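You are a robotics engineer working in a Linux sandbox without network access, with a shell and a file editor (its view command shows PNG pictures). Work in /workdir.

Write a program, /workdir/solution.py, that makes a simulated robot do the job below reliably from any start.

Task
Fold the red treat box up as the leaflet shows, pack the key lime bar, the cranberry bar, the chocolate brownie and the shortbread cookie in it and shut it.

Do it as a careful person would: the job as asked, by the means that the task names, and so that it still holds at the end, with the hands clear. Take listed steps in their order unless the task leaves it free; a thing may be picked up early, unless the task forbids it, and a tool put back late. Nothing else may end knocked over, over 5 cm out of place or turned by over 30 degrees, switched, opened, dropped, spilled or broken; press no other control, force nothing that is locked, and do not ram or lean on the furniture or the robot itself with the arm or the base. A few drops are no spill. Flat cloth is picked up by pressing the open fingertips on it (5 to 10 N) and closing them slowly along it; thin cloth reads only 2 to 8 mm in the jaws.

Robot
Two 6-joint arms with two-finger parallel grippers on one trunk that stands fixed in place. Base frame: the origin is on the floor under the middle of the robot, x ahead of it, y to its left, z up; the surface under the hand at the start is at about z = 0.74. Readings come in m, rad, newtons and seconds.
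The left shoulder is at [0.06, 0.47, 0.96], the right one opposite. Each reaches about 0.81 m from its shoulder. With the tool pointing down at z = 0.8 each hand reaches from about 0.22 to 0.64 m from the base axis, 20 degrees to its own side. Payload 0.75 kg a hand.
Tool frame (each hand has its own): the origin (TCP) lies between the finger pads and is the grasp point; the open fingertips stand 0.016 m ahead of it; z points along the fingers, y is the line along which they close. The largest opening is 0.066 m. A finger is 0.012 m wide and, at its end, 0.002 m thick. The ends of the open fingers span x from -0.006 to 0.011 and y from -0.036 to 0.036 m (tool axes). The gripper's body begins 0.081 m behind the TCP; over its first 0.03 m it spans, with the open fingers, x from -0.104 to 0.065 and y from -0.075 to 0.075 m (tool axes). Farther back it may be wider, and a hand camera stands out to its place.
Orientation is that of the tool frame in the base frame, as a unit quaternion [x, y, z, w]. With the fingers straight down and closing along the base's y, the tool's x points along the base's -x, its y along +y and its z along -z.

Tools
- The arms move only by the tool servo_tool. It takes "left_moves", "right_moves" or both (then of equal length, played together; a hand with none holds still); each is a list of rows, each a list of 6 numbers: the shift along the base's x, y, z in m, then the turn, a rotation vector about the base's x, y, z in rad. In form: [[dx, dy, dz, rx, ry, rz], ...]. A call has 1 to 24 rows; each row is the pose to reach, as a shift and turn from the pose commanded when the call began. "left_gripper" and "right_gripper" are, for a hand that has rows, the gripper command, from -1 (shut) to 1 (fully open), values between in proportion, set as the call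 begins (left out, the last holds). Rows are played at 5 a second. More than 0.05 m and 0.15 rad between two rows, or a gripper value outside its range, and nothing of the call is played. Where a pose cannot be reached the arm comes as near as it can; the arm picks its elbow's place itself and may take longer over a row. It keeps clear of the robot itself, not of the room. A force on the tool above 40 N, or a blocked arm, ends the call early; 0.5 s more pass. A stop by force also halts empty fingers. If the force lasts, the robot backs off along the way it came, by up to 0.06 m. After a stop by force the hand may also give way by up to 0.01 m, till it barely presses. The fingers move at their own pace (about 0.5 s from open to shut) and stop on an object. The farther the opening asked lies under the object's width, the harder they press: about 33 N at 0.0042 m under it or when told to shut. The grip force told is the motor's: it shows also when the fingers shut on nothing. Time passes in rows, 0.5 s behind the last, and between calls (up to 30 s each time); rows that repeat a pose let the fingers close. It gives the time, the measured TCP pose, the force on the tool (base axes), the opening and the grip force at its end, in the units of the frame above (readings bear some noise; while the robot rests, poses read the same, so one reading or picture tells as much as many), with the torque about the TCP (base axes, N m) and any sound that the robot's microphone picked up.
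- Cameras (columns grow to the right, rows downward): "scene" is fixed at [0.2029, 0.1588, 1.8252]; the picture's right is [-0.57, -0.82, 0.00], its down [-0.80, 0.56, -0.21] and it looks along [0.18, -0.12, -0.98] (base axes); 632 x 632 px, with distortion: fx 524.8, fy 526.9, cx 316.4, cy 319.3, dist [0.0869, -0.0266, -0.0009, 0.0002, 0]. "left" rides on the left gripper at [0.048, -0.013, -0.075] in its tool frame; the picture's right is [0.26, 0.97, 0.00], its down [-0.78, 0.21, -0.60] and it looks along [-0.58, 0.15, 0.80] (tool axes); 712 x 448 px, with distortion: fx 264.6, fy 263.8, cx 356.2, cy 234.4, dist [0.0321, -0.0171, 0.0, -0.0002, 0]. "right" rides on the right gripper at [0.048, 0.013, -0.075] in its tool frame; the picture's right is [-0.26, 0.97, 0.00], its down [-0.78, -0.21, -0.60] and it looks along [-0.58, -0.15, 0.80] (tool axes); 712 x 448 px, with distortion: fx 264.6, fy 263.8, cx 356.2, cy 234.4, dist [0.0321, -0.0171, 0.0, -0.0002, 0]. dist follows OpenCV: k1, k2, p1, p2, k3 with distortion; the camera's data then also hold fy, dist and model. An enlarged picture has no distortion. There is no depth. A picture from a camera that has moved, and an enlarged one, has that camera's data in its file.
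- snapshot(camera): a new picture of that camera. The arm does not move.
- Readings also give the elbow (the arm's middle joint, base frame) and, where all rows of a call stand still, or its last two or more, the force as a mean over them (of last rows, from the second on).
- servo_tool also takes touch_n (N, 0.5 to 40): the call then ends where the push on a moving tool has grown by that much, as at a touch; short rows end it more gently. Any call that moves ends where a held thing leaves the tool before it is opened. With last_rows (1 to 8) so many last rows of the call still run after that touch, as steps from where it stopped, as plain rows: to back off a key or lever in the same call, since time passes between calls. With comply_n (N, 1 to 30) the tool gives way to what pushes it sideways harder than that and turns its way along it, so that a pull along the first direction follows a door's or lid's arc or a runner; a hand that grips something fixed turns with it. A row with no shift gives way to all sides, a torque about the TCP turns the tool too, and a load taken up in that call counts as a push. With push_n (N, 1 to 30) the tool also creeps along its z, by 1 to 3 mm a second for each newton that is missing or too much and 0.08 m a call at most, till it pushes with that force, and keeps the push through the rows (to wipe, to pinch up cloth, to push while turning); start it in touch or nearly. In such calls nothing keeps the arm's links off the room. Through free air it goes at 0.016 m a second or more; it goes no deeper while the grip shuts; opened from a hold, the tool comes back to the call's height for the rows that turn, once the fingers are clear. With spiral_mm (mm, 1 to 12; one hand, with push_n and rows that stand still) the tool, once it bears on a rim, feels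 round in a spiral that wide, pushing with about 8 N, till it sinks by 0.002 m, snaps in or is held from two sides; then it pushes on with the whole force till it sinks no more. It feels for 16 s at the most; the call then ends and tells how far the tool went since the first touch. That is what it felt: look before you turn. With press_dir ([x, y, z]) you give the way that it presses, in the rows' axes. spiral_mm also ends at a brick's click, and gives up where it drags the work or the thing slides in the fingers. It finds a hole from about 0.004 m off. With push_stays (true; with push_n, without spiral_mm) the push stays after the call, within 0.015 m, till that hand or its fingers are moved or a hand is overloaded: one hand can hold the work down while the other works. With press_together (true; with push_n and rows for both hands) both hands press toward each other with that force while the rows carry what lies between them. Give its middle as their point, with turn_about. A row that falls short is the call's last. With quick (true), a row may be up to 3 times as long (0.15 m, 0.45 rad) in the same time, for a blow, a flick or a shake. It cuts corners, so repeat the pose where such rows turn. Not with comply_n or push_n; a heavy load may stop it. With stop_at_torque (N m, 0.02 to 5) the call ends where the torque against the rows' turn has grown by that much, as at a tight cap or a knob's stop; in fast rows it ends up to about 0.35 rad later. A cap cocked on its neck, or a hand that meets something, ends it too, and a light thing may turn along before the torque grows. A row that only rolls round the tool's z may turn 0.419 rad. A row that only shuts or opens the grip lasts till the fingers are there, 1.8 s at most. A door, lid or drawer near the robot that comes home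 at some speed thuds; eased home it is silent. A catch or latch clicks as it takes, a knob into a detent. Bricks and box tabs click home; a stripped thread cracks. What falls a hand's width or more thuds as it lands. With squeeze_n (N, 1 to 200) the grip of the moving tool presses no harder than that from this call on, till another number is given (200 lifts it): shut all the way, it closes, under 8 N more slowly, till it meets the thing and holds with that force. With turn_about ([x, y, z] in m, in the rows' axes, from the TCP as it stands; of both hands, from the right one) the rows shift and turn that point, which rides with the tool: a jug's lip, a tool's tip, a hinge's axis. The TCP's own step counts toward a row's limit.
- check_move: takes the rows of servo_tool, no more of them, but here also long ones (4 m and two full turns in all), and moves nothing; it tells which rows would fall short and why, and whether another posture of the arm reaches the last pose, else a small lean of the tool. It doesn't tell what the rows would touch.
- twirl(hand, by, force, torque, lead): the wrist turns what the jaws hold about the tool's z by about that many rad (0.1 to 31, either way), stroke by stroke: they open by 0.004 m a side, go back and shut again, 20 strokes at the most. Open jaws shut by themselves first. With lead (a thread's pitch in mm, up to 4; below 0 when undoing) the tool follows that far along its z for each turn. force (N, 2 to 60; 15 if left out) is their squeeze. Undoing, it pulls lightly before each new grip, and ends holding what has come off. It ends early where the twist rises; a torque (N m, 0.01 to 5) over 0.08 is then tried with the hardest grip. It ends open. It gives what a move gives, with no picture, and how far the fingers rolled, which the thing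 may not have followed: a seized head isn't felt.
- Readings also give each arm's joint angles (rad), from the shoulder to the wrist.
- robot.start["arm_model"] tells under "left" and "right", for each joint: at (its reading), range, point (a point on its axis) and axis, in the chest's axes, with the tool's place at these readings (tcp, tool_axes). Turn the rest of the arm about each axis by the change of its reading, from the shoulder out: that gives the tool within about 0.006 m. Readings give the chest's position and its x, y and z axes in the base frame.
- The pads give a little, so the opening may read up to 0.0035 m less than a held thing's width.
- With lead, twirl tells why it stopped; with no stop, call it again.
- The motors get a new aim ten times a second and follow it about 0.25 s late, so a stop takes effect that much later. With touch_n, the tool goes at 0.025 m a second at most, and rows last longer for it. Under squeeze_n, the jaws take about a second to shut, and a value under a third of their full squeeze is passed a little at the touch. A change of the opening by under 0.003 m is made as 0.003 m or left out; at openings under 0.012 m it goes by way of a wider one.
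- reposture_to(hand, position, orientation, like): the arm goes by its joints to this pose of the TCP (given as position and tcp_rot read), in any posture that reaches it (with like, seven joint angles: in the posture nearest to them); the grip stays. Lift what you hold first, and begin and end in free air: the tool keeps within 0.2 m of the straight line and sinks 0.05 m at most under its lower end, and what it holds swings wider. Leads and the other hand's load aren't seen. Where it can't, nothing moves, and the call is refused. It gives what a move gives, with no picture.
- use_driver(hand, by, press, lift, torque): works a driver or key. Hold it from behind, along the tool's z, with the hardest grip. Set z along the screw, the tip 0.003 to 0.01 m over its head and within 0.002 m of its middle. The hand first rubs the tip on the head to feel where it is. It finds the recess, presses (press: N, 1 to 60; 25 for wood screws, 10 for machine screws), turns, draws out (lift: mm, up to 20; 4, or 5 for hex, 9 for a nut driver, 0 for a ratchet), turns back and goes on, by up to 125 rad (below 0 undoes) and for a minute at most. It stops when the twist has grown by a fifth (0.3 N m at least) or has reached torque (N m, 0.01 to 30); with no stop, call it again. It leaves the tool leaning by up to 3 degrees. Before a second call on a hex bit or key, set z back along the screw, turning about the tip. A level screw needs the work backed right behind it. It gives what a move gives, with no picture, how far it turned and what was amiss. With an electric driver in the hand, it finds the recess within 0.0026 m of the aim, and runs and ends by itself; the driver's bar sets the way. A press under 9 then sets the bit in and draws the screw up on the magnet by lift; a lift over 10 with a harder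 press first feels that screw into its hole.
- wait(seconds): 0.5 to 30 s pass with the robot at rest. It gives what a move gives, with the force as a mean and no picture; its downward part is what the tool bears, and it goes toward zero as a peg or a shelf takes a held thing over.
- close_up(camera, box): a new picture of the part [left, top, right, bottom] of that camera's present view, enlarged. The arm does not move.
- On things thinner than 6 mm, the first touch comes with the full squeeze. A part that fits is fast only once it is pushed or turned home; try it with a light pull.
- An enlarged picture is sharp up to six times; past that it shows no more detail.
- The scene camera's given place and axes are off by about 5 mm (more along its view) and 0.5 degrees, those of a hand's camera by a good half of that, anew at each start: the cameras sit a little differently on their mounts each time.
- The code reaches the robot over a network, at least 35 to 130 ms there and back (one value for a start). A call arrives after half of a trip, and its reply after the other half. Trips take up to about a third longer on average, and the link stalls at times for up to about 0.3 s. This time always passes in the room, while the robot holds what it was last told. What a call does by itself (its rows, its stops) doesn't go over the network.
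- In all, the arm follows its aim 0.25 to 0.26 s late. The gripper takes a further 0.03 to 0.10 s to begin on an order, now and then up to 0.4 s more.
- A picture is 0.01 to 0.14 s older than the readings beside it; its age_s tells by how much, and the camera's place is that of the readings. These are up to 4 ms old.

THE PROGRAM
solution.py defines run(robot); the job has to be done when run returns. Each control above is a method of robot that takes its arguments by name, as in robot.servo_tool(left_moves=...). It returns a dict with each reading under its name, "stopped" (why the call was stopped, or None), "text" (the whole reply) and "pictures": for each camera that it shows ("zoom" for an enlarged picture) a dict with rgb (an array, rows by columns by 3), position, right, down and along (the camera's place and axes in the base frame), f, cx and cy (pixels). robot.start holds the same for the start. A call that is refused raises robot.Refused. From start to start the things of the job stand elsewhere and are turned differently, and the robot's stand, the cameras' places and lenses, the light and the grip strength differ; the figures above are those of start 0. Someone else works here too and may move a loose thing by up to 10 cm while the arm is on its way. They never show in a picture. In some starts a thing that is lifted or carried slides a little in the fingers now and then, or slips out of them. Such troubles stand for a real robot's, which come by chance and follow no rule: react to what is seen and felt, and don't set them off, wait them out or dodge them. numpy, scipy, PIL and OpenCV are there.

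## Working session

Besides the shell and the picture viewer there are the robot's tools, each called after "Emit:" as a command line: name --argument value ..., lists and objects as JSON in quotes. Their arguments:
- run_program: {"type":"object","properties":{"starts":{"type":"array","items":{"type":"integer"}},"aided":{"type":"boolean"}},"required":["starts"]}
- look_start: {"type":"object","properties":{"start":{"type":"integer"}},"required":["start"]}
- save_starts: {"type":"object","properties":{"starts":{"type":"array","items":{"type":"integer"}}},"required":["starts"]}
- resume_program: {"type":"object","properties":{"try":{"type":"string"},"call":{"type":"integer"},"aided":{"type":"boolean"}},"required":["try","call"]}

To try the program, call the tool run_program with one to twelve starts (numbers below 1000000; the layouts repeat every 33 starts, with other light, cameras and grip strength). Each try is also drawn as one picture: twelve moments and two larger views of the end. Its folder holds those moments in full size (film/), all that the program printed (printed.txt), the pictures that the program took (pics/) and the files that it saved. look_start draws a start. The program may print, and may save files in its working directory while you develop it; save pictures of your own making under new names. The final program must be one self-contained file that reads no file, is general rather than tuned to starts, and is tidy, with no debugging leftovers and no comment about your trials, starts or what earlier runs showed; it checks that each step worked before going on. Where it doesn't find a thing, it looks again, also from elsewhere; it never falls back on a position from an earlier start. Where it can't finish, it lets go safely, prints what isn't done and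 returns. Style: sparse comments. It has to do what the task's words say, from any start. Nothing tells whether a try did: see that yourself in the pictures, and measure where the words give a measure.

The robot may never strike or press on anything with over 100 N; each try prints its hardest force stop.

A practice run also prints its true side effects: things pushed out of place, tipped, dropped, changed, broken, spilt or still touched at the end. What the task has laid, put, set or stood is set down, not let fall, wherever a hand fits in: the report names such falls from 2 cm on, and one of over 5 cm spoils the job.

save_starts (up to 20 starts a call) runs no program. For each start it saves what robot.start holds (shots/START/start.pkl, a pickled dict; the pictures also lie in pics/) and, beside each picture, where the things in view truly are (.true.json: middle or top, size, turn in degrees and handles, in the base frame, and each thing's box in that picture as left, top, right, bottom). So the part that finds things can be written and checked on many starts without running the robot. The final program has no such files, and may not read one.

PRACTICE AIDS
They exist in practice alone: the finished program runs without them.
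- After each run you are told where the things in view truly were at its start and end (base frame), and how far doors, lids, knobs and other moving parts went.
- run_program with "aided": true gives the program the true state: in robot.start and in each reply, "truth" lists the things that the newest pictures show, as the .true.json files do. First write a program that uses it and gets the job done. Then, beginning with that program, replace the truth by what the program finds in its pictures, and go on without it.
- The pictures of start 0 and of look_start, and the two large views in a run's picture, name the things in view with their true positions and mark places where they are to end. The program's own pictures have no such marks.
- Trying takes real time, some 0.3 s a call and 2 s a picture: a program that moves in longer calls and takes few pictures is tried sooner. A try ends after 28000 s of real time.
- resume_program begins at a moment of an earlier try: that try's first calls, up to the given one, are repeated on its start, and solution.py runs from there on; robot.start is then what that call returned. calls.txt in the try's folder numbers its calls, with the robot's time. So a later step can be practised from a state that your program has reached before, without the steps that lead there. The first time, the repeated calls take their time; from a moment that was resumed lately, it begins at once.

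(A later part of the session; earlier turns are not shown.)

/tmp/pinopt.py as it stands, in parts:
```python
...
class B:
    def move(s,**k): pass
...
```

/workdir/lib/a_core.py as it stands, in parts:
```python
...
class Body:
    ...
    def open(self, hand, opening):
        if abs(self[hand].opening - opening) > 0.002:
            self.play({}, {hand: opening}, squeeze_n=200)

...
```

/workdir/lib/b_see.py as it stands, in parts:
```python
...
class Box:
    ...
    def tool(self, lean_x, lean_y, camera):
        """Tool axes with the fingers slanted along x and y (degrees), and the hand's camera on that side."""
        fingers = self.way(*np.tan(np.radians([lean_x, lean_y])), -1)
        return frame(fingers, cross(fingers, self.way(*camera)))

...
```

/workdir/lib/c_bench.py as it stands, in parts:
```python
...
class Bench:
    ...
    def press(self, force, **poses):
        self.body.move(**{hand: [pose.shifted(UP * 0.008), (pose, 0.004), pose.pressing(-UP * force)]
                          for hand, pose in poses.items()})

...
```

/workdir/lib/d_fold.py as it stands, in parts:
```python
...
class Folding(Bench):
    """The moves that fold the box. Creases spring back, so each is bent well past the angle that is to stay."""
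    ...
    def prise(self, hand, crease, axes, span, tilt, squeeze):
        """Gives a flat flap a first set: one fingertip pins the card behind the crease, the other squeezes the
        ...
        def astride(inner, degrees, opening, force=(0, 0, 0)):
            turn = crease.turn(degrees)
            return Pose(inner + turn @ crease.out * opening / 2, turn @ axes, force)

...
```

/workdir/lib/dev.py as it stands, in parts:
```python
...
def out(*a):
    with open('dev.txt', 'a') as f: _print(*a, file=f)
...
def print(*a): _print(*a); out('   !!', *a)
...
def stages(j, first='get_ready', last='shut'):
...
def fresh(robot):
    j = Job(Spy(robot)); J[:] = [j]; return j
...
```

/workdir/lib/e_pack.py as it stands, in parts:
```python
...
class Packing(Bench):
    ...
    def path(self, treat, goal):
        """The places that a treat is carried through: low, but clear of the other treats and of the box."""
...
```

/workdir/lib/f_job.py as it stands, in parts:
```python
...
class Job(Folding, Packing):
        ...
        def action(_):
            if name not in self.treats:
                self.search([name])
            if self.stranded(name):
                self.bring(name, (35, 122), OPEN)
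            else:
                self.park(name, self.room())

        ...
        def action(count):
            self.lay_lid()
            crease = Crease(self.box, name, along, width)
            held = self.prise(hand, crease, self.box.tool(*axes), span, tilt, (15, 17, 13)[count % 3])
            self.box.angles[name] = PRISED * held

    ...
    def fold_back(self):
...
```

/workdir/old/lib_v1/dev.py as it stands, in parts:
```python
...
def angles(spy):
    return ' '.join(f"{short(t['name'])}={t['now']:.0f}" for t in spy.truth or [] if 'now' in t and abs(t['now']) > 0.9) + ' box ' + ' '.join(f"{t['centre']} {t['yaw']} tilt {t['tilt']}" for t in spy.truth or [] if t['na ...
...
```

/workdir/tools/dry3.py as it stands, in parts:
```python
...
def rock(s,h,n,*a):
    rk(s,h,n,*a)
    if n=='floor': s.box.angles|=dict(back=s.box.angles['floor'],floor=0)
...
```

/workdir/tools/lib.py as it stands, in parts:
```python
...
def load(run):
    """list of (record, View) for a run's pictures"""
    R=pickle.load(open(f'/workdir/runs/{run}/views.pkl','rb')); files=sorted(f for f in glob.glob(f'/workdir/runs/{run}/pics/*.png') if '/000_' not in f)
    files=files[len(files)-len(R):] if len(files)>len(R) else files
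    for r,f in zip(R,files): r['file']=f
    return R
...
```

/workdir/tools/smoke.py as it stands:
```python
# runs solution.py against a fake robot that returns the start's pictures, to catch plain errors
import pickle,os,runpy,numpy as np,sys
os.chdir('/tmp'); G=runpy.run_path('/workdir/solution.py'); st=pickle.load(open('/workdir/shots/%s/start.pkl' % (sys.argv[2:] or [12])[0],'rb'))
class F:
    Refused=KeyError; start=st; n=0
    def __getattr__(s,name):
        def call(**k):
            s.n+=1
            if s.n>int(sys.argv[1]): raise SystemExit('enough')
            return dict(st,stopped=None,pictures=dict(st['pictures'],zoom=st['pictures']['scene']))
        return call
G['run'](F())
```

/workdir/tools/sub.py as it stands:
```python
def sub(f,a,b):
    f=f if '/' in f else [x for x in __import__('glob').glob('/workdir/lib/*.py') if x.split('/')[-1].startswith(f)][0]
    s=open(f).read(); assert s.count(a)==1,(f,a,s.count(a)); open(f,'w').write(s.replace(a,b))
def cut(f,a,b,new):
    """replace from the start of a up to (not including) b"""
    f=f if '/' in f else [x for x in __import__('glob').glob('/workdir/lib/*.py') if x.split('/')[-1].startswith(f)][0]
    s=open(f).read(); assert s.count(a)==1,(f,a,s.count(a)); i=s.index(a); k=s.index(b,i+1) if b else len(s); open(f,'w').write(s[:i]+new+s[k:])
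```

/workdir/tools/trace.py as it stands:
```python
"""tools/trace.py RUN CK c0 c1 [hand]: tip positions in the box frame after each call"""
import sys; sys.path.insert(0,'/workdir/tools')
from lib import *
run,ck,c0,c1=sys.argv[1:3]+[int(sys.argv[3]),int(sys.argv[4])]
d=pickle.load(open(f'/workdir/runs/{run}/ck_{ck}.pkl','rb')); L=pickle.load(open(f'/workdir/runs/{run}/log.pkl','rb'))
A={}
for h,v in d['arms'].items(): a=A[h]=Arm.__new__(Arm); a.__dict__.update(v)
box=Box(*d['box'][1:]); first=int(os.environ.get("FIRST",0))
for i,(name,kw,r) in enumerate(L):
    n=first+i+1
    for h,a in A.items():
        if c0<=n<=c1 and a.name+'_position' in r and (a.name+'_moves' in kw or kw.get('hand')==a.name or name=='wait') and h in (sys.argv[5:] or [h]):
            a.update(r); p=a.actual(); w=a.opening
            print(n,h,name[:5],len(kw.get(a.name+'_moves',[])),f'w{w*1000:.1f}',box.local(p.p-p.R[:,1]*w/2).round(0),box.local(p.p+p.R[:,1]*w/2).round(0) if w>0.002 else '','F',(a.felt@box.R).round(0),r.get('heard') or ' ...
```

```bash
cd /workdir && for s in 29 62 2 7 8 10 11 16 23 14 19 26; do echo == $s $(awk '/STAND THE BACK WALL UP/{f=1} /PACK THE/{f=0} f' runs/073_start$s/dev.txt | grep -c 'SLIDE') slides;  awk '/STAND THE BACK WALL UP/{f=1} /PACK THE/{f=0} f' runs/073_start$s/dev.txt | grep -E 'prise (far|near)' | cut -c1-120 | head -9; done
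```

```text
== 29 10 slides
== 62 12 slides
== 2 0 slides
    prise far wing False 61/10/25 60/9/14 60/10/26 60/15/26 56/11/26 37/0/24 40/2/25
    prise far wing True 58/10/24 58/10/14 58/10/24 57/16/27 50/11/22 42/10/22 42/10/23
    prise near wing True 55/9/27 54/10/25 54/10/29 54/16/28 49/13/29 44/12/29 42/6/11
== 7 14 slides
== 8 0 slides
    prise far wing True 64/12/24 64/11/14 64/12/24 64/14/24 59/13/28 51/10/20 44/8/22
    prise near wing True 53/10/26 53/12/23 53/11/27 52/14/29 48/12/28 48/13/27 39/0/11
== 10 5 slides
    prise far wing True 60/10/26 60/10/14 60/10/26 60/13/25 56/14/28 56/14/28 39/3/26
    prise near wing False 63/10/32 45/1/18 43/0/26 39/2/26 36/0/34 36/0/35 38/0/10
    prise near wing False 65/10/30 50/0/20 43/1/25 39/2/24 36/0/33 36/0/33 38/0/12
    prise near wing False 65/10/31 52/0/20 43/0/25 40/2/24 36/0/34 36/0/34 39/0/11
    prise near wing False 65/10/29 48/0/20 43/1/25 40/2/24 37/0/32 37/0/32 39/0/11
    prise near wing False 63/10/28 47/0/21 43/0/27 39/1/25 36/0/33 37/0/33 39/0/11
    prise near wing False 64/10/29 45/1/19 42/0/28 39/1/26 37/0/35 37/0/34 39/0/11
    prise near wing False 63/10/30 43/1/19 43/0/26 39/2/24 36/0/33 36/0/34 38/0/10
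    prise near wing False 64/10/28 45/0/19 42/0/28 40/1/26 37/0/33 36/0/34 39/0/10
== 11 0 slides
    prise far wing True 62/11/24 61/10/13 61/12/25 61/15/25 56/11/23 44/10/23 43/8/22
    prise near wing True 53/12/28 52/12/24 52/11/30 52/14/31 48/11/26 45/11/26 43/7/11
== 16 0 slides
    prise far wing True 62/10/25 62/10/14 62/10/25 62/13/24 58/13/28 54/12/22 39/0/23
    prise near wing True 58/9/27 53/10/24 53/10/28 52/13/29 50/13/29 50/13/30 38/0/9
== 23 7 slides
    prise far wing False 62/10/27 61/9/15 61/10/26 61/13/26 41/0/31 37/0/32 39/3/28
    prise far wing True 60/10/27 60/10/14 60/10/26 60/16/24 43/11/20 43/10/22 43/10/22
    prise near wing False 61/10/29 47/0/19 43/0/26 40/1/25 37/0/33 37/0/33 39/0/10
    prise near wing False 62/10/29 45/0/20 42/0/29 40/1/25 37/0/34 36/0/33 39/0/10
    prise near wing False 63/10/30 48/0/18 43/0/28 40/1/27 36/0/34 36/0/34 39/0/9
    prise near wing False 63/10/31 48/0/20 42/1/25 40/2/25 37/0/34 37/0/33 39/0/10
    prise near wing False 62/10/29 46/1/18 43/1/28 40/1/27 37/0/33 37/0/33 39/0/9
    prise near wing False 63/10/30 44/0/19 44/0/26 38/2/24 37/0/34 37/0/35 39/0/11
    prise near wing False 63/9/30 49/1/18 42/1/26 40/1/26 37/0/34 37/0/34 39/0/10
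== 14 1 slides
    prise far wing False 61/12/26 61/10/14 61/10/25 61/15/25 40/0/30 39/0/31 39/4/27
    prise far wing True 58/12/26 58/12/13 58/11/25 58/17/24 42/10/20 42/11/21 41/7/23
    prise near wing True 56/11/27 56/10/24 56/10/29 56/15/31 51/9/28 43/12/30 42/7/11
== 19 1 slides
    prise far wing False 60/9/26 59/10/14 59/10/25 59/16/26 41/0/32 36/0/31 39/3/29
    prise far wing True 57/10/26 57/10/14 57/10/26 57/16/26 42/10/20 42/11/23 42/8/23
    prise near wing True 54/9/26 54/10/24 54/10/29 54/13/29 44/12/27 44/12/27 42/6/10
== 26 1 slides
    prise far wing True 61/10/25 61/10/14 61/9/26 61/13/26 57/14/30 57/14/29 39/2/25
    prise near wing True 54/10/27 54/9/27 54/10/26 54/13/27 47/12/26 47/12/26 43/8/12
```

```bash
cd /workdir && for r in runs/06[178]_* runs/059_* runs/057_start10; do echo -n "$(basename $r): "; grep -hE 'prise (far|near) wing' $r/dev.txt | awk '{printf "%s %s %s %s %s | ", $2,substr($4,1,1),$5,$6,$9}'; echo; done | cut -c1-220; grep -n "wing" lib/b_see.py | head; python3 tools/trace.py 073_start10 333 334 347 rear;  python3 tools/trace.py 073_start19 $(grep -oP '^c\K\d+(?= t\d+ PRISE UP THE NEAR WING)' runs/073_start19/dev.txt | head -1) 0 0 rear; grep -n "PRISE UP THE NEAR WING" runs/073_start{19,26}/dev.txt; grep -h calibrate runs/073_start{10,23,19,26}/dev.txt | cut -c1-200
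```

```text
061_start34: far F 60/12/27 60/11/15 37/0/34 | far T 59/12/27 58/12/15 44/8/21 | near T 53/12/27 53/12/24 50/12/30 | 
061_start35: far T 62/11/24 61/11/15 57/13/28 | near T 55/11/28 54/11/25 49/13/28 | 
061_start37: far T 62/10/26 61/11/15 57/14/29 | near T 54/11/24 54/11/24 48/12/27 | 
061_start38: far T 62/10/25 61/11/14 53/11/23 | near T 56/12/26 56/10/23 51/10/29 | 
061_start40: far F 60/10/27 60/10/16 51/10/22 | far T 59/10/24 58/10/16 49/10/25 | near T 55/10/30 55/9/26 43/11/29 | 
061_start42: far T 62/12/24 61/12/14 57/12/27 | near T 52/12/24 52/12/23 49/12/28 | 
061_start43: far F 61/10/28 60/10/16 37/0/35 | far T 60/10/26 59/10/15 45/10/22 | near T 53/10/25 53/10/26 44/11/28 | 
061_start44: far T 63/10/24 62/10/14 50/10/22 | near T 54/10/27 54/10/25 44/13/26 | 
061_start47: far T 61/12/26 60/10/14 52/11/24 | near T 54/12/29 54/12/24 49/12/28 | 
061_start50: far T 61/10/25 60/12/15 56/14/28 | near T 55/12/24 55/12/25 47/13/26 | 
067_start128: far F 61/12/23 60/11/14 46/12/24 | far F 58/11/24 57/11/13 50/10/22 | far T 57/12/25 48/7/13 42/8/25 | near T 53/11/19 52/12/20 45/12/27 | 
067_start56: far F 60/10/26 59/10/15 37/0/32 | far T 58/11/27 58/10/15 50/10/22 | near T 52/10/28 52/10/26 43/12/28 | 
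067_start58: far F 59/12/26 59/11/14 37/0/33 | far T 59/12/25 58/11/14 47/10/23 | near T 55/12/25 55/11/25 48/9/27 | 
067_start62: far T 57/10/25 57/11/14 54/13/29 | near T 54/11/21 54/12/23 48/11/26 | 
067_start95: 
068_start128: far T 60/11/25 60/10/15 56/14/27 | near F 54/11/23 54/10/22 50/11/28 | near T 52/11/22 52/11/23 44/10/25 | 
068_start161: far T 60/10/23 60/10/15 55/12/28 | near T 54/10/20 54/10/22 48/12/27 | 
068_start53: far F 61/10/26 61/10/15 38/0/32 | far T 61/9/26 61/10/17 49/9/21 | near F 60/10/26 53/10/22 38/0/24 | near F 62/10/29 43/1/20 36/0/35 | near T 56/10/27 55/9/25 52/10/27 | 
068_start54: far F 60/10/22 60/10/14 37/0/31 | far T 60/10/24 60/9/14 51/13/24 | near T 53/10/21 52/10/20 43/11/30 | 
068_start55: far T 61/12/24 61/10/14 57/12/30 | near T 53/10/25 53/11/26 48/10/26 | 
068_start56: far F 60/10/26 60/10/16 38/0/34 | far T 60/10/26 60/9/15 49/12/27 | near T 57/9/26 56/10/26 45/11/26 | 
068_start57: far F 61/10/28 60/10/15 37/0/32 | far T 60/10/27 59/10/16 48/10/23 | near T 55/10/27 54/10/27 43/10/25 | 
068_start59: far T 60/11/25 59/11/14 55/14/29 | near T 55/11/26 54/10/25 49/12/27 | 
068_start60: far T 61/10/27 60/10/14 56/14/30 | near T 53/11/24 53/10/24 50/13/28 | 
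068_start61: far F 60/9/26 60/10/16 37/0/32 | far T 57/10/26 57/10/15 42/9/23 | near T 56/10/26 55/10/26 44/10/27 | 
068_start89: far T 60/10/25 60/10/14 56/15/31 | near T 53/10/26 53/10/24 50/13/28 | 
068_start95: far T 61/10/24 60/10/15 50/11/23 | near T 54/10/22 53/10/23 47/12/28 | 
059_start0: far T 61/10/27 60/10/16 56/13/31 | near T 55/10/26 54/10/26 45/12/27 | 
059_start11: far T 61/11/25 61/10/14 57/13/26 | near T 54/12/26 54/11/24 48/13/27 | 
059_start12: far T 60/11/26 60/11/14 56/13/29 | near T 53/12/26 53/11/26 49/12/26 | 
059_start13: far T 62/9/25 62/10/15 57/13/31 | near T 54/9/20 53/10/27 46/12/26 | 
059_start15: far T 60/10/26 60/9/15 56/14/29 | near T 53/10/22 53/10/24 50/13/28 | 
059_start16: far F 63/10/26 63/10/15 38/0/34 | far T 61/10/26 60/9/15 42/11/21 | near T 54/9/29 53/10/25 50/12/28 | 
059_start18: far T 62/10/22 61/10/14 57/14/26 | near T 54/10/24 54/10/22 50/13/29 | 
059_start3: far T 60/11/26 60/11/14 56/12/33 | near T 54/10/27 53/11/25 50/12/29 | 
059_start6: far F 62/10/27 62/11/16 38/0/32 | far F 61/10/27 60/10/16 38/0/34 | far T 61/10/26 60/11/16 56/11/29 | near F 64/10/29 44/0/22 37/0/33 | near T 54/10/32 54/10/26 43/12/28 | 
059_start8: far T 62/11/23 62/11/13 57/13/28 | near T 52/11/25 52/10/20 50/13/31 | 
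057_start10: far T 60/10/25 60/10/14 56/13/29 | near T 61/10/29 55/10/22 51/13/30 | 
31:                ("wing", "lid", (s, 0), 81.9, [(82.6, 135.6), (89.5, 137.3), (97, 142), (105.6, 151.3), (113.5, 163.3),
334 rear repos 0 w64.4 [ 66. 234.  51.] [131. 234.  49.] F [-0. -1.  3.]  
335 rear servo 8 w63.8 [ 67. 235.   3.] [131. 235.   1.] F [-0. -1. 29.]  
336 rear servo 4 w62.8 [ 68. 235.   3.] [131. 235.   0.] F [-1. -0. 32.]  
337 rear servo 3 w44.9 [ 69. 234.   3.] [113. 235.   4.] F [ 2. -0. 18.]  
338 rear servo 2 w42.6 [ 68. 234.   3.] [111. 235.   4.] F [ 2. -0. 26.]  
339 rear servo 3 w39.1 [ 69. 234.   3.] [108. 235.   4.] F [ 1. -1. 26.]  
340 rear servo 7 w36.1 [ 69. 234.   4.] [102. 235.  18.] F [11.  4. 34.]  
341 rear wait 0 w36.0 [ 69. 234.   4.] [102. 235.  18.] F [12.  3. 35.]  
342 rear servo 7 w38.3 [ 69. 234.   3.] [107. 235.  10.] F [-5. -5. 10.]  
343 rear servo 1 w62.6 [ 66. 233.   3.] [128. 234.  14.] F [ 5.  2. 20.]  
344 rear servo 7 w64.3 [ 65. 233.  74.] [129. 233.  84.] F [-0.  0. -4.]  
345 rear repos 0 w64.3 [  0. 460. 210.] [ 65. 457. 210.] F [-8. -4.  0.]  
runs/073_start19/dev.txt:98:c345 t662 PRISE UP THE NEAR WING
runs/073_start26/dev.txt:96:c339 t626 PRISE UP THE NEAR WING
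c26 t33 calibrate front True [4.1 1.3 0.7 7.1 2.5 1.3 1.2 1.4 1.6 1.8] [-0.2 -0.1  0.5 -1.3  2.9 -0.3] [ -6. -10.  -2.]
c50 t62 calibrate rear True [1.5 1.  0.8 0.8 1.7 0.9 0.7 0.6 0.8 2.9] [ 1.1 -0.2  0.4 -1.8 -2.3 -0.8] [-15.  -6.   0.]
c28 t34 calibrate front True [1.4 1.9 0.7 2.7 1.8 0.9 3.1 1.5 4.1 1.4] [ 1.4 -0.2  0.4 -4.8  0.8  3.9] [-7. -9. -4.]
c52 t64 calibrate rear True [0.7 1.8 1.3 1.3 1.7 2.  0.5 2.  2.  2.5] [ 0.1 -0.1  0.1 -0.6 -1.3 -0.3] [-15.  -1.  -1.]
c30 t38 calibrate front True [1.1 1.3 2.2 5.1 1.9 1.9 1.7 1.4 1.7 1.9] [-0.2 -0.2 -0.5  1.5 -2.2  1.2] [-13.  11.  -5.]
c50 t63 calibrate rear True [1.2 2.4 1.4 2.5 3.  1.2 1.8 1.4 1.6 2.4] [ 0.1 -0.2 -0.4  0.6  0.8 -1.6] [-1.  7. -3.]
c30 t36 calibrate front True [2.2 1.8 1.4 1.2 1.7 0.5 2.5 1.1 1.2 1.6] [-1.4 -0.2  0.1  4.9 -2.5 -2.9] [-4. 20. -3.]
c54 t66 calibrate rear True [1.2 2.6 0.9 2.5 4.4 1.1 1.5 1.1 1.3 2.1] [ 0.2 -0.3  0.1 -0.7  0.2 -1.4] [ 4. 18. -2.]
```

```bash
cd /workdir && for n in "far side" "near side" "inner" "flap"; do echo "$n: $(grep -h "prise $n [TF]" runs/06[178]_*/dev.txt runs/073_*/dev.txt | sed "s/.*prise $n //" | awk '{split($2,a,"/"); split($3,b,"/"); printf "%s%s>%s ", substr($1,1,1),a[1],b[1]}')"; done; grep -h -i "thud\|heard" runs/073_*/dev.txt | sort | uniq -c | sort -rn | head -5; grep -hE "^ +c[0-9]+ t[0-9]+ [a-z]" runs/073_*/dev.txt | grep -v "box(" | awk '{$1="";$2="";print}' | sort | uniq -c | sort -rn | head; grep -n "def grip" -A14 lib/a_core.py; grep -n "def trace" -A28 lib/a_core.py;  grep -n "def move" -A14 lib/a_core.py; python3 tools/trace.py 073_start2 319 320 325 rear; python3 tools/trace.py 073_start29 479 480 485 rear
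```

```text
far side: T58>58 F61>60 T62>62 T61>61 T60>60 F63>62 T60>59 F62>61 F62>61 T61>60 F62>60 T61>60 T61>60 T61>61 T61>60 T56>55 F63>62 F62>62 T62>61 F60>60 T59>59 T55>55 T57>57 T60>60 F61>60 T59>59 F57>56 T60>60 T63>63 F64>63 F62>62 T61>60 F62>62 T61>60 T59>58 T61>61 F63>62 T60>60 T61>61 F62>62 T62>61 T62>61 T60>60 T61>60 T61>60 T60>59 T62>61 F63>62 T62>60 T61>60 T60>60 T60>59 F63>62 F62>61 F63>62 F62>61 T61>61 T63>62 
near side: T57>57 T54>54 F63>56 T56>56 T56>56 T56>55 F63>55 T61>55 T56>56 F62>54 T63>56 T55>55 T54>54 T57>55 T57>54 T59>56 T62>57 T60>55 T60>55 T56>56 T57>57 T55>55 F61>56 F59>54 T54>53 T58>56 T56>56 F64>46 T55>55 F60>55 F64>45 T55>55 T57>56 T56>55 T56>56 F65>45 T55>55 F62>47 T55>55 T56>56 T56>55 T55>55 T55>54 F64>46 T56>56 F61>56 T55>54 T56>54 T55>55 F61>47 T53>53 
inner: T52>51 T48>48 T49>49 T50>49 T49>49 T50>49 T47>47 T51>51 T49>49 T50>49 T46>46 T49>49 F51>51 T47>47 T47>46 T47>47 T48>48 T46>46 T49>48 F51>51 T46>46 T50>50 T48>48 T48>48 T50>49 T50>50 T49>49 T48>48 T47>46 T50>50 T52>52 T50>50 T50>49 T48>48 T50>50 T48>47 T48>48 T47>47 T48>48 T45>44 
flap: T58>58 T56>56 T57>57 T56>56 T58>58 T56>56 T59>58 T57>57 T55>54 T58>57 T57>56 T56>56 T56>56 T58>58 T57>57 T58>58 T58>58 T56>56 T57>57 T57>57 T58>57 T57>57 T58>57 T59>59 T59>57 T59>58 T59>59 T57>57 T57>56 T57>57 T57>57 T58>57 T58>58 T60>59 T58>58 T60>59 T59>59 T58>58 
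     12   click, click
289:    def grip(self, hand, opening, force, rows=5):
290-        self.play({hand: [(self[hand].aim, self[hand].force)] * rows}, {hand: opening}, squeeze_n=force)
291-
292-    def move(self, grip=None, **legs):
293-        self.play({hand: self.trace(hand, way) for hand, way in legs.items()}, grip)
294-
295-    def play(self, rows, grip=None, holding=False, **options):
296-        """Plays rows of one or both arms; the shorter list waits at its end.
297-        Card that slides from between the fingers ends the move only if they are holding it."""
298-        rows = dict(rows)
299-        for hand in grip or {}:
300-            options[self[hand].name + "_gripper"] = float(np.clip(grip[hand] / 0.033 - 1, -1, 1))
301-            rows.setdefault(hand, [(self[hand].aim, self[hand].force)])
302-        pressing = {hand: [(arm.aim, arm.force * part) for part in (0.4, 0.7, 1)]
303-                    for hand, arm in self.arms.items() if arm.force.any()}
266:    def trace(self, hand, legs, start=None):
267-        """Rows (angles, force) for straight legs, each a Pose or (Pose, metres a row)."""
268-        arm = self[hand]
269-        q, force = (arm.aim, arm.force) if start is None else start
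270-        here, rows = arm.pose(q).pressing(force), []
271-        for leg in legs:
272-            to, step = leg if isinstance(leg, tuple) else (leg, 0.035)
273-            count = max(1, int(np.ceil(max(np.linalg.norm(to.p - here.p) / step,
274-                                           np.linalg.norm(rotvec(to.R @ here.R.T)) / min(0.12, step * 15),
275-                                           np.linalg.norm(to.force - here.force) / 6) - 0.01)))
276-            for i in range(1, count + 1):
277-                pose = here.toward(to, i / count)
278-                q = arm.solve(pose, q)
279-                if q is None:
280-                    raise Trouble(f"the {arm.name} hand cannot reach {np.round(pose.p, 3)}")
281-                rows.append((q, pose.force))
282-            here = to
283-        return rows
284-
285-    def open(self, hand, opening):
286-        if abs(self[hand].opening - opening) > 0.002:
287-            self.play({}, {hand: opening}, squeeze_n=200)
288-
289-    def grip(self, hand, opening, force, rows=5):
290-        self.play({hand: [(self[hand].aim, self[hand].force)] * rows}, {hand: opening}, squeeze_n=force)
291-
292-    def move(self, grip=None, **legs):
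293-        self.play({hand: self.trace(hand, way) for hand, way in legs.items()}, grip)
294-
292:    def move(self, grip=None, **legs):
293-        self.play({hand: self.trace(hand, way) for hand, way in legs.items()}, grip)
294-
295-    def play(self, rows, grip=None, holding=False, **options):
296-        """Plays rows of one or both arms; the shorter list waits at its end.
297-        Card that slides from between the fingers ends the move only if they are holding it."""
298-        rows = dict(rows)
299-        for hand in grip or {}:
300-            options[self[hand].name + "_gripper"] = float(np.clip(grip[hand] / 0.033 - 1, -1, 1))
301-            rows.setdefault(hand, [(self[hand].aim, self[hand].force)])
302-        pressing = {hand: [(arm.aim, arm.force * part) for part in (0.4, 0.7, 1)]
303-                    for hand, arm in self.arms.items() if arm.force.any()}
304-        commands, numbers, origins = [], [], {hand: self[hand].command for hand in rows}
305-        for i in range(max(len(way) for way in rows.values())):
306-            ends = {hand: (self[hand].command, self[hand].head_for(*way[min(i, len(way) - 1)]))
320 rear servo 1 w0.0 [ 23. 449. 211.]  F [-8. -2.  0.]  
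321 rear repos 0 w0.0 [  2. 200. 212.]  F [10. 11. -4.]  
322 rear servo 20 w0.0 [  0. 262.  14.]  F [-2. -2.  3.]  
323 rear servo 6 w0.0 [ -0. 264. 106.]  F [ 1.  1. -6.]  
324 rear repos 0 w0.0 [ 21. 450. 211.]  F [-9. -3.  1.]  
325 rear servo 1 w66.1 [-12. 451. 211.] [ 54. 447. 211.] F [ 0. -1.  0.]  
480 rear servo 1 w0.0 [ 18. 394. 212.]  F [-2.  1. -5.]  
481 rear repos 0 w0.0 [  2. 203. 210.]  F [11. 11. -3.]  
482 rear servo 20 w0.0 [ -0. 261.  14.]  F [-2. -2.  3.]  
483 rear servo 6 w0.0 [ -3. 261. 105.]  F [ 1. -0. -5.]  
484 rear repos 0 w0.0 [ 17. 397. 211.]  F [-8. -5.  1.]  
485 rear servo 1 w65.9 [ 52. 397. 211.] [-14. 399. 211.] F [ 4.  3. -1.]  
```

```bash
cd /workdir && python3 - <<'E'
import sys; sys.path.insert(0,'tools')
from sub import sub
sub('d_','def prise(self, hand, crease, axes, span, tilt, squeeze):','def prise(self, hand, crease, axes, span, tilt, squeeze, weight):')
sub('d_','self.press(21, **{hand: start})','self.press(weight, **{hand: start})')
sub('d_','''        self.body.move(**{hand: [(astride(inner, a, arm.opening - 0.002, force), 0.006) for a in (-1, 0.5, 2)]})''',
'''        self.body.move(**{hand: [(astride(inner, a, arm.opening - 0.002, force), 0.006)
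                                 for a in np.linspace(-1.75, 2, 6)]})''')
sub('d_','def rock(self, hand, name, out, up, lean):','def rock(self, hand, name, out, up, lean, end):')
sub('d_','for a in np.linspace(now, 4, 8)]]})','for a in np.linspace(now, end, 8)]]})')
sub('f_','''            held = self.prise(hand, crease, self.box.tool(*axes), span, tilt, (15, 17, 13)[count % 3])
''','''            # Fingertips that bear too hard on the table stall before they reach the edge.
            squeeze, weight = ((15, 21), (17, 21), (15, 12), (13, 16))[count % 4]
            held = self.prise(hand, crease, self.box.tool(*axes), span, tilt, squeeze, weight)
''')
sub('f_','''        def action(_):
            self.rock("rear", "back", 0.18, 0, 0)
''','''        def action(count):
            # A crease that has lost some of its set lets the box rock forward again.
            if count % 2 and self.box.angles["flap"] < 30:
                self.fold_back()
            self.rock("rear", "back", 0.18, 0, 0, -0.5)
''')
sub('f_','self.rock("front", "floor", 0.132, 0.04, 15)','self.rock("front", "floor", 0.132, 0.04, 15, 4)')
E
cat > exp/full2.py <<'E'
_rock = Folding.rock; SHALLOW = []
def rock_(s, hand, name, o, up, lean, end):
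    if SHALLOW and name == 'back': SHALLOW.pop(); end = 10; out('   SHALLOW ROCK')
    _rock(s, hand, name, o, up, lean, end)
Folding.rock = rock_
def run(robot):
    t = [t for t in robot.start.get('truth') or [] if t['name'] == 'red treat box']
    if t and round(t[0]['centre'][0], 3) in MARK: SHALLOW.append(1)
    stages(fresh(robot))
E
for s in 1 4 9 17 20 22 25; do python3 - <<E
import json,glob
f=glob.glob('shots/$s/pics/*scene*.true.json')
d=json.load(open(f[0])) if f else []
d=d if isinstance(d,list) else d.get('things',d)
print($s,[(t['centre'],t['yaw']) for t in d if t['name']=='red treat box'])
E
done; grep -n "rock\|prise(" tools/dry3.py lib/dev.py | cut -c1-200
```

```text
1 [([0.482, 0.099, 0.741], 173.0)]
4 [([0.431, 0.092, 0.741], -171.0)]
9 [([0.399, 0.143, 0.741], 165.0)]
17 [([0.447, 0.083, 0.741], 171.0)]
20 [([0.416, 0.151, 0.741], 174.0)]
22 [([0.42, 0.052, 0.741], 159.0)]
25 [([0.436, 0.05, 0.741], 159.0)]
tools/dry3.py:45:rk=Folding.rock
tools/dry3.py:46:def rock(s,h,n,*a):
tools/dry3.py:49:Folding.rock=rock
```

```bash
cd /workdir && echo "MARK = (0.482, 0.447)" >> exp/full2.py; ./mk exp/full2.py; python3 tools/smoke.py 30 2>&1 | tail -2; for s in 12 29; do python3 tools/dry3.py $s tray fold_back fold_lid 2>&1 | tail -25 | cut -c1-160; done; ./mk exp/full2.py; tail -3 solution.py
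```

```text
enough
edge 0.4850000000000009
12 fold_back 58s 
12 fold_lid 221s box=0[push_back_up<raise_back] hands=29[overfold<fold]
edge 0.3800000000000009
29 fold_back 58s shelf=23[lift_lid<action[0.45 0.36 1.12][0.42 0.2  0.97]]
29 fold_lid 237s box=1[rock<rock] shelf=29[approach<hook[0.45 0.36 1.01][0.42 0.22 0.84]] hands=29[overfold<fold]
    if t and round(t[0]['centre'][0], 3) in MARK: SHALLOW.append(1)
    stages(fresh(robot))
MARK = (0.482, 0.447)
```

Emit:
run_program --starts '[29,7,10,23,62,1,17,4,9,20,22,25]' --aided true

```text
start 29: the program ran to its end; ended at 1186 s after 639 calls; force stops 0; side effects: none; picture: runs/074_start29/film.png
truly, at the start (base frame, m): red treat box middle [0.419, 0.009, 0.741], turned -19.0 degrees; key lime bar middle [0.555, 0.346, 0.749], turned -1.0 degrees; red treat box inside top [0.42, 0.011, 0.743], turned -19.0 degrees; cranberry bar middle [0.722, 0.178, 0.749], turned -80.0 degrees; chocolate brownie middle [0.313, 0.301, 0.749], turned -35.0 degrees; shortbread cookie middle [0.519, -0.442, 0.749], turned -125.0 degrees; red treat box left lid wing middle [0.391, 0.24, 0.741], turned to 0.0 degrees (shut 90.0, open 0.0); flashlight battery middle [0.546, 0.48, 0.889], turned -90.0 degrees; red treat box lid flap middle [0.516, 0.295, 0.741], turned to 0.0 degrees (shut 90.0, open 0.0); red treat box lid middle [0.485, 0.204, 0.741], turned to 0.0 degrees (shut 90.0, open 0.0); red treat box left back ear middle [0.348, 0.144, 0.741], turned to 0.0 degrees (shut 90.0, open 0.0); red treat box inner wall middle [0.368, -0.143, 0.741], turned to 0.0 degrees (shut 90.0, open 0.0); red treat box wall top middle [0.377, -0.117, 0.741], turned to -0.0 degrees (shut 90.0, open 0.0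); red treat box front wall middle [0.386, -0.091, 0.741], turned to -0.0 degrees (shut 90.0, open 0.0); red treat box back wall middle [0.453, 0.109, 0.741], turned to -0.0 degrees (shut 90.0, open 0.0); red treat box left front ear middle [0.28, -0.057, 0.741], turned to -0.0 degrees (shut 90.0, open 0.0)
truly, at the end (base frame, m): red treat box middle [0.422, -0.086, 0.741], turned -2.0 degrees; key lime bar middle [0.458, -0.112, 0.752], turned -91.0 degrees; red treat box inside top [0.422, -0.085, 0.743], turned -2.0 degrees; cranberry bar middle [0.383, -0.109, 0.752], turned -90.0 degrees; chocolate brownie middle [0.457, -0.044, 0.752], turned -89.0 degrees; red treat box wall top middle [0.419, -0.165, 0.789], turned to 94.8 degrees (shut 90.0, open 0.0); red treat box front wall middle [0.418, -0.168, 0.766], turned to 89.4 degrees (shut 90.0, open 0.0); red treat box lid flap middle [0.419, -0.157, 0.773], turned to 87.9 degrees (shut 90.0, open 0.0); red treat box inner wall middle [0.419, -0.161, 0.765], turned to 84.3 degrees (shut 90.0, open 0.0); red treat box left front ear middle [0.362, -0.162, 0.765], turned to 89.6 degrees (shut 90.0, open 0.0); red treat box right front ear middle [0.475, -0.167, 0.765], turned to 89.6 degrees (shut 90.0, open 0.0); red treat box lid middle [0.422, -0.079, 0.791], turned to 91.5 degrees (shut 90.0, open 0.0); red treat box left lid wing middle [0.341, -0.079, 0.773], turned to 92.8 degrees (shut 90.0, open 0.0); red treat box left side middle [0.336, -0.083, 0.766], turned to 90.6 degrees (shut 90.0, open 0.0); red treat box right lid wing middle [0.502, -0.086, 0.773], turned to 96.9 degrees (shut 90.0, open 0.0); red treat box right side middle [0.508, -0.09, 0.766], turned to 91.4 degrees (shut 90.0, open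 0.0)
truly, parts that move: red treat box left lid wing turns from 90 (shut) to 0 (open) degrees: 0 at the start, 0 to 157.1 on the way, 92.8 at the end; red treat box lid flap turns from 90 (shut) to 0 (open) degrees: 0 at the start, 0 to 124.9 on the way, 87.9 at the end; red treat box lid turns from 90 (shut) to 0 (open) degrees: 0 at the start, -0.9 to 91.5 on the way, 91.5 at the end; red treat box left back ear turns from 90 (shut) to 0 (open) degrees: 0 at the start, -61.3 to 158.3 on the way, 90.7 at the end; red treat box inner wall turns from 90 (shut) to 0 (open) degrees: 0 at the start, 0 to 108.9 on the way, 84.3 at the end; red treat box wall top turns from 90 (shut) to 0 (open) degrees: -0 at the start, -2.1 to 98.3 on the way, 94.8 at the end; red treat box front wall turns from 90 (shut) to 0 (open) degrees: -0 at the start, -0.6 to 90.6 on the way, 89.4 at the end; red treat box back wall turns from 90 (shut) to 0 (open) degrees: -0 at the start, -1.4 to 90.5 on the way, 87.4 at the end
DONE shut c639 t1186

start 7: the program ran to its end; ended at 1427 s after 917 calls; force stops 0; side effects: none; picture: runs/074_start7/film.png
truly, at the start (base frame, m): red treat box middle [0.437, 0.155, 0.741], turned 151.0 degrees; key lime bar middle [0.52, 0.416, 0.749], turned 129.0 degrees; red treat box inside top [0.437, 0.154, 0.743], turned 151.0 degrees; cranberry bar middle [0.354, 0.374, 0.749], turned 61.0 degrees; chocolate brownie middle [0.538, 0.507, 0.749], turned 63.0 degrees; shortbread cookie middle [0.436, -0.264, 0.749], turned 26.0 degrees; red treat box right lid wing middle [0.248, 0.021, 0.741], turned to 0.0 degrees (shut 90.0, open 0.0); red treat box lid middle [0.337, -0.025, 0.741], turned to -0.0 degrees (shut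 90.0, open 0.0); red treat box right back ear middle [0.29, 0.117, 0.741], turned to 0.0 degrees (shut 90.0, open 0.0); red treat box back wall middle [0.386, 0.063, 0.741], turned to -0.0 degrees (shut 90.0, open 0.0); red treat box lid flap middle [0.29, -0.109, 0.741], turned to 0.0 degrees (shut 90.0, open 0.0); red treat box left lid wing middle [0.423, -0.077, 0.741], turned to 0.0 degrees (shut 90.0, open 0.0); red treat box right front ear middle [0.394, 0.303, 0.741], turned to -0.0 degrees (shut 90.0, open 0.0); red treat box right side middle [0.341, 0.209, 0.741], turned to 0.0 degrees (shut 90.0, open 0.0); red treat box left back ear middle [0.482, 0.009, 0.741], turned to 0.0 degrees (shut 90.0, open 0.0); red treat box front wall middle [0.489, 0.247, 0.741], turned to -0.0 degrees (shut 90.0, open 0.0)
truly, at the end (base frame, m): red treat box middle [0.397, 0.292, 0.758], turned 146.0 degrees; key lime bar middle [0.52, 0.416, 0.749], turned 129.0 degrees; red treat box inside top [0.396, 0.291, 0.759], turned 146.0 degrees; cranberry bar middle [0.354, 0.374, 0.749], turned 61.0 degrees; chocolate brownie middle [0.538, 0.507, 0.749], turned 63.0 degrees; shortbread cookie middle [0.536, -0.313, 0.749], turned 15.0 degrees; red treat box wall top middle [0.435, 0.348, 0.822], turned to 89.3 degrees (shut 90.0, open 0.0); red treat box inner wall middle [0.435, 0.349, 0.798], turned to 89.8 degrees (shut 90.0, open 0.0); red treat box front wall middle [0.439, 0.355, 0.799], turned to 89.4 degrees (shut 90.0, open 0.0); red treat box right front ear middle [0.39, 0.384, 0.798], turned to 89.6 degrees (shut 90.0, open 0.0); red treat box left front ear middle [0.485, 0.32, 0.798], turned to 89.6 degrees (shut 90.0, open 0.0); red treat box right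 side middle [0.323, 0.336, 0.782], turned to 90.9 degrees (shut 90.0, open 0.0); red treat box left side middle [0.466, 0.24, 0.782], turned to 90.5 degrees (shut 90.0, open 0.0); red treat box right back ear middle [0.303, 0.258, 0.765], turned to 91.0 degrees (shut 90.0, open 0.0); red treat box left back ear middle [0.401, 0.192, 0.765], turned to 89.9 degrees (shut 90.0, open 0.0); red treat box back wall middle [0.34, 0.208, 0.75], turned to 33.4 degrees (shut 90.0, open 0.0)
truly, parts that move: red treat box right lid wing turns from 90 (shut) to 0 (open) degrees: 0 at the start, 0 to 159.1 on the way, 93.7 at the end; red treat box lid turns from 90 (shut) to 0 (open) degrees: -0 at the start, -1.9 to 14 on the way, -1.9 at the end; red treat box right back ear turns from 90 (shut) to 0 (open) degrees: 0 at the start, -56.3 to 157.3 on the way, 91 at the end; red treat box back wall turns from 90 (shut) to 0 (open) degrees: -0 at the start, -1.4 to 38.7 on the way, 33.4 at the end; red treat box lid flap turns from 90 (shut) to 0 (open) degrees: 0 at the start, 0 to 124.6 on the way, 72 at the end; red treat box left lid wing turns from 90 (shut) to 0 (open) degrees: 0 at the start, 0 to 163.6 on the way, 96.6 at the end; red treat box right front ear turns from 90 (shut) to 0 (open) degrees: -0 at the start, -56.3 to 144.7 on the way, 89.6 at the end; red treat box right side turns from 90 (shut) to 0 (open) degrees: 0 at the start, 0 to 153.9 on the way, 90.9 at the end
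move the cranberry bar aside: the cranberry bar is no longer seen in its place
stand the lid up: could not move the cranberry bar aside
move the cranberry bar aside: the left hand cannot reach [0.676 0.065 0.76 ]
the left hand is held up: the left hand cannot reach [0.675 0.058 0.76 ]
the left hand is held up: the left hand cannot reach [0.675 0.058 0.76 ]
the left hand is held up: the left hand cannot reach [0.675 0.058 0.76 ]
move the cranberry bar aside: the cranberry bar cannot be reached
move the cranberry bar aside: the cranberry bar cannot be reached
move the cranberry bar aside: the cranberry bar cannot be reached
move the cranberry bar aside: the cranberry bar cannot be reached
stand the lid up: could not move the cranberry bar aside
move the cranberry bar aside: the cranberry bar cannot be reached
move the cranberry bar aside: the cranberry bar cannot be reached
move the cranberry bar aside: the cranberry bar cannot be reached
move the cranberry bar aside: the cranberry bar cannot be reached
move the cranberry bar aside: the cranberry bar cannot be reached
stand the lid up: could not move the cranberry bar aside
move the cranberry bar aside: the cranberry bar cannot be reached
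move the cranberry bar aside: the cranberry bar cannot be reached
move the cranberry bar aside: the cranberry bar cannot be reached
move the cranberry bar aside: the cranberry bar cannot be reached
move the cranberry bar aside: the cranberry bar cannot be reached
stand the lid up: could not move the cranberry bar aside
STOPPED fold_lid could not stand the lid up

start 10: the program ran to its end; ended at 1073 s after 564 calls; force stops 0; side effects: none; picture: runs/074_start10/film.png
truly, at the start (base frame, m): red treat box middle [0.399, 0.095, 0.741], turned -174.0 degrees; key lime bar middle [0.644, 0.307, 0.749], turned -168.0 degrees; red treat box inside top [0.4, 0.094, 0.743], turned -174.0 degrees; cranberry bar middle [0.483, 0.35, 0.749], turned 171.0 degrees; chocolate brownie middle [0.627, 0.401, 0.749], turned 119.0 degrees; shortbread cookie middle [0.599, -0.368, 0.749], turned 83.0 degrees; red treat box right back ear middle [0.301, -0.021, 0.741], turned to 0.0 degrees (shut 90.0, open 0.0); red treat box right side middle [0.289, 0.084, 0.741], turned to 0.0 degrees (shut 90.0, open 0.0); red treat box right lid wing middle [0.322, -0.123, 0.741], turned to 0.0 degrees (shut 90.0, open 0.0); red treat box back wall middle [0.411, -0.01, 0.741], turned to -0.0 degrees (shut 90.0, open 0.0); red treat box left front ear middle [0.498, 0.214, 0.741], turned to -0.0 degrees (shut 90.0, open 0.0); red treat box inner wall middle [0.383, 0.255, 0.741], turned to 0.0 degrees (shut 90.0, open 0.0); red treat box wall top middle [0.385, 0.228, 0.741], turned to -0.0 degrees (shut 90.0, open 0.0); red treat box lid middle [0.421, -0.11, 0.741], turned to 0.0 degrees (shut 90.0, open 0.0); red treat box front wall middle [0.388, 0.201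, 0.741], turned to -0.0 degrees (shut 90.0, open 0.0); red treat box right front ear middle [0.278, 0.191, 0.741], turned to -0.0 degrees (shut 90.0, open 0.0)
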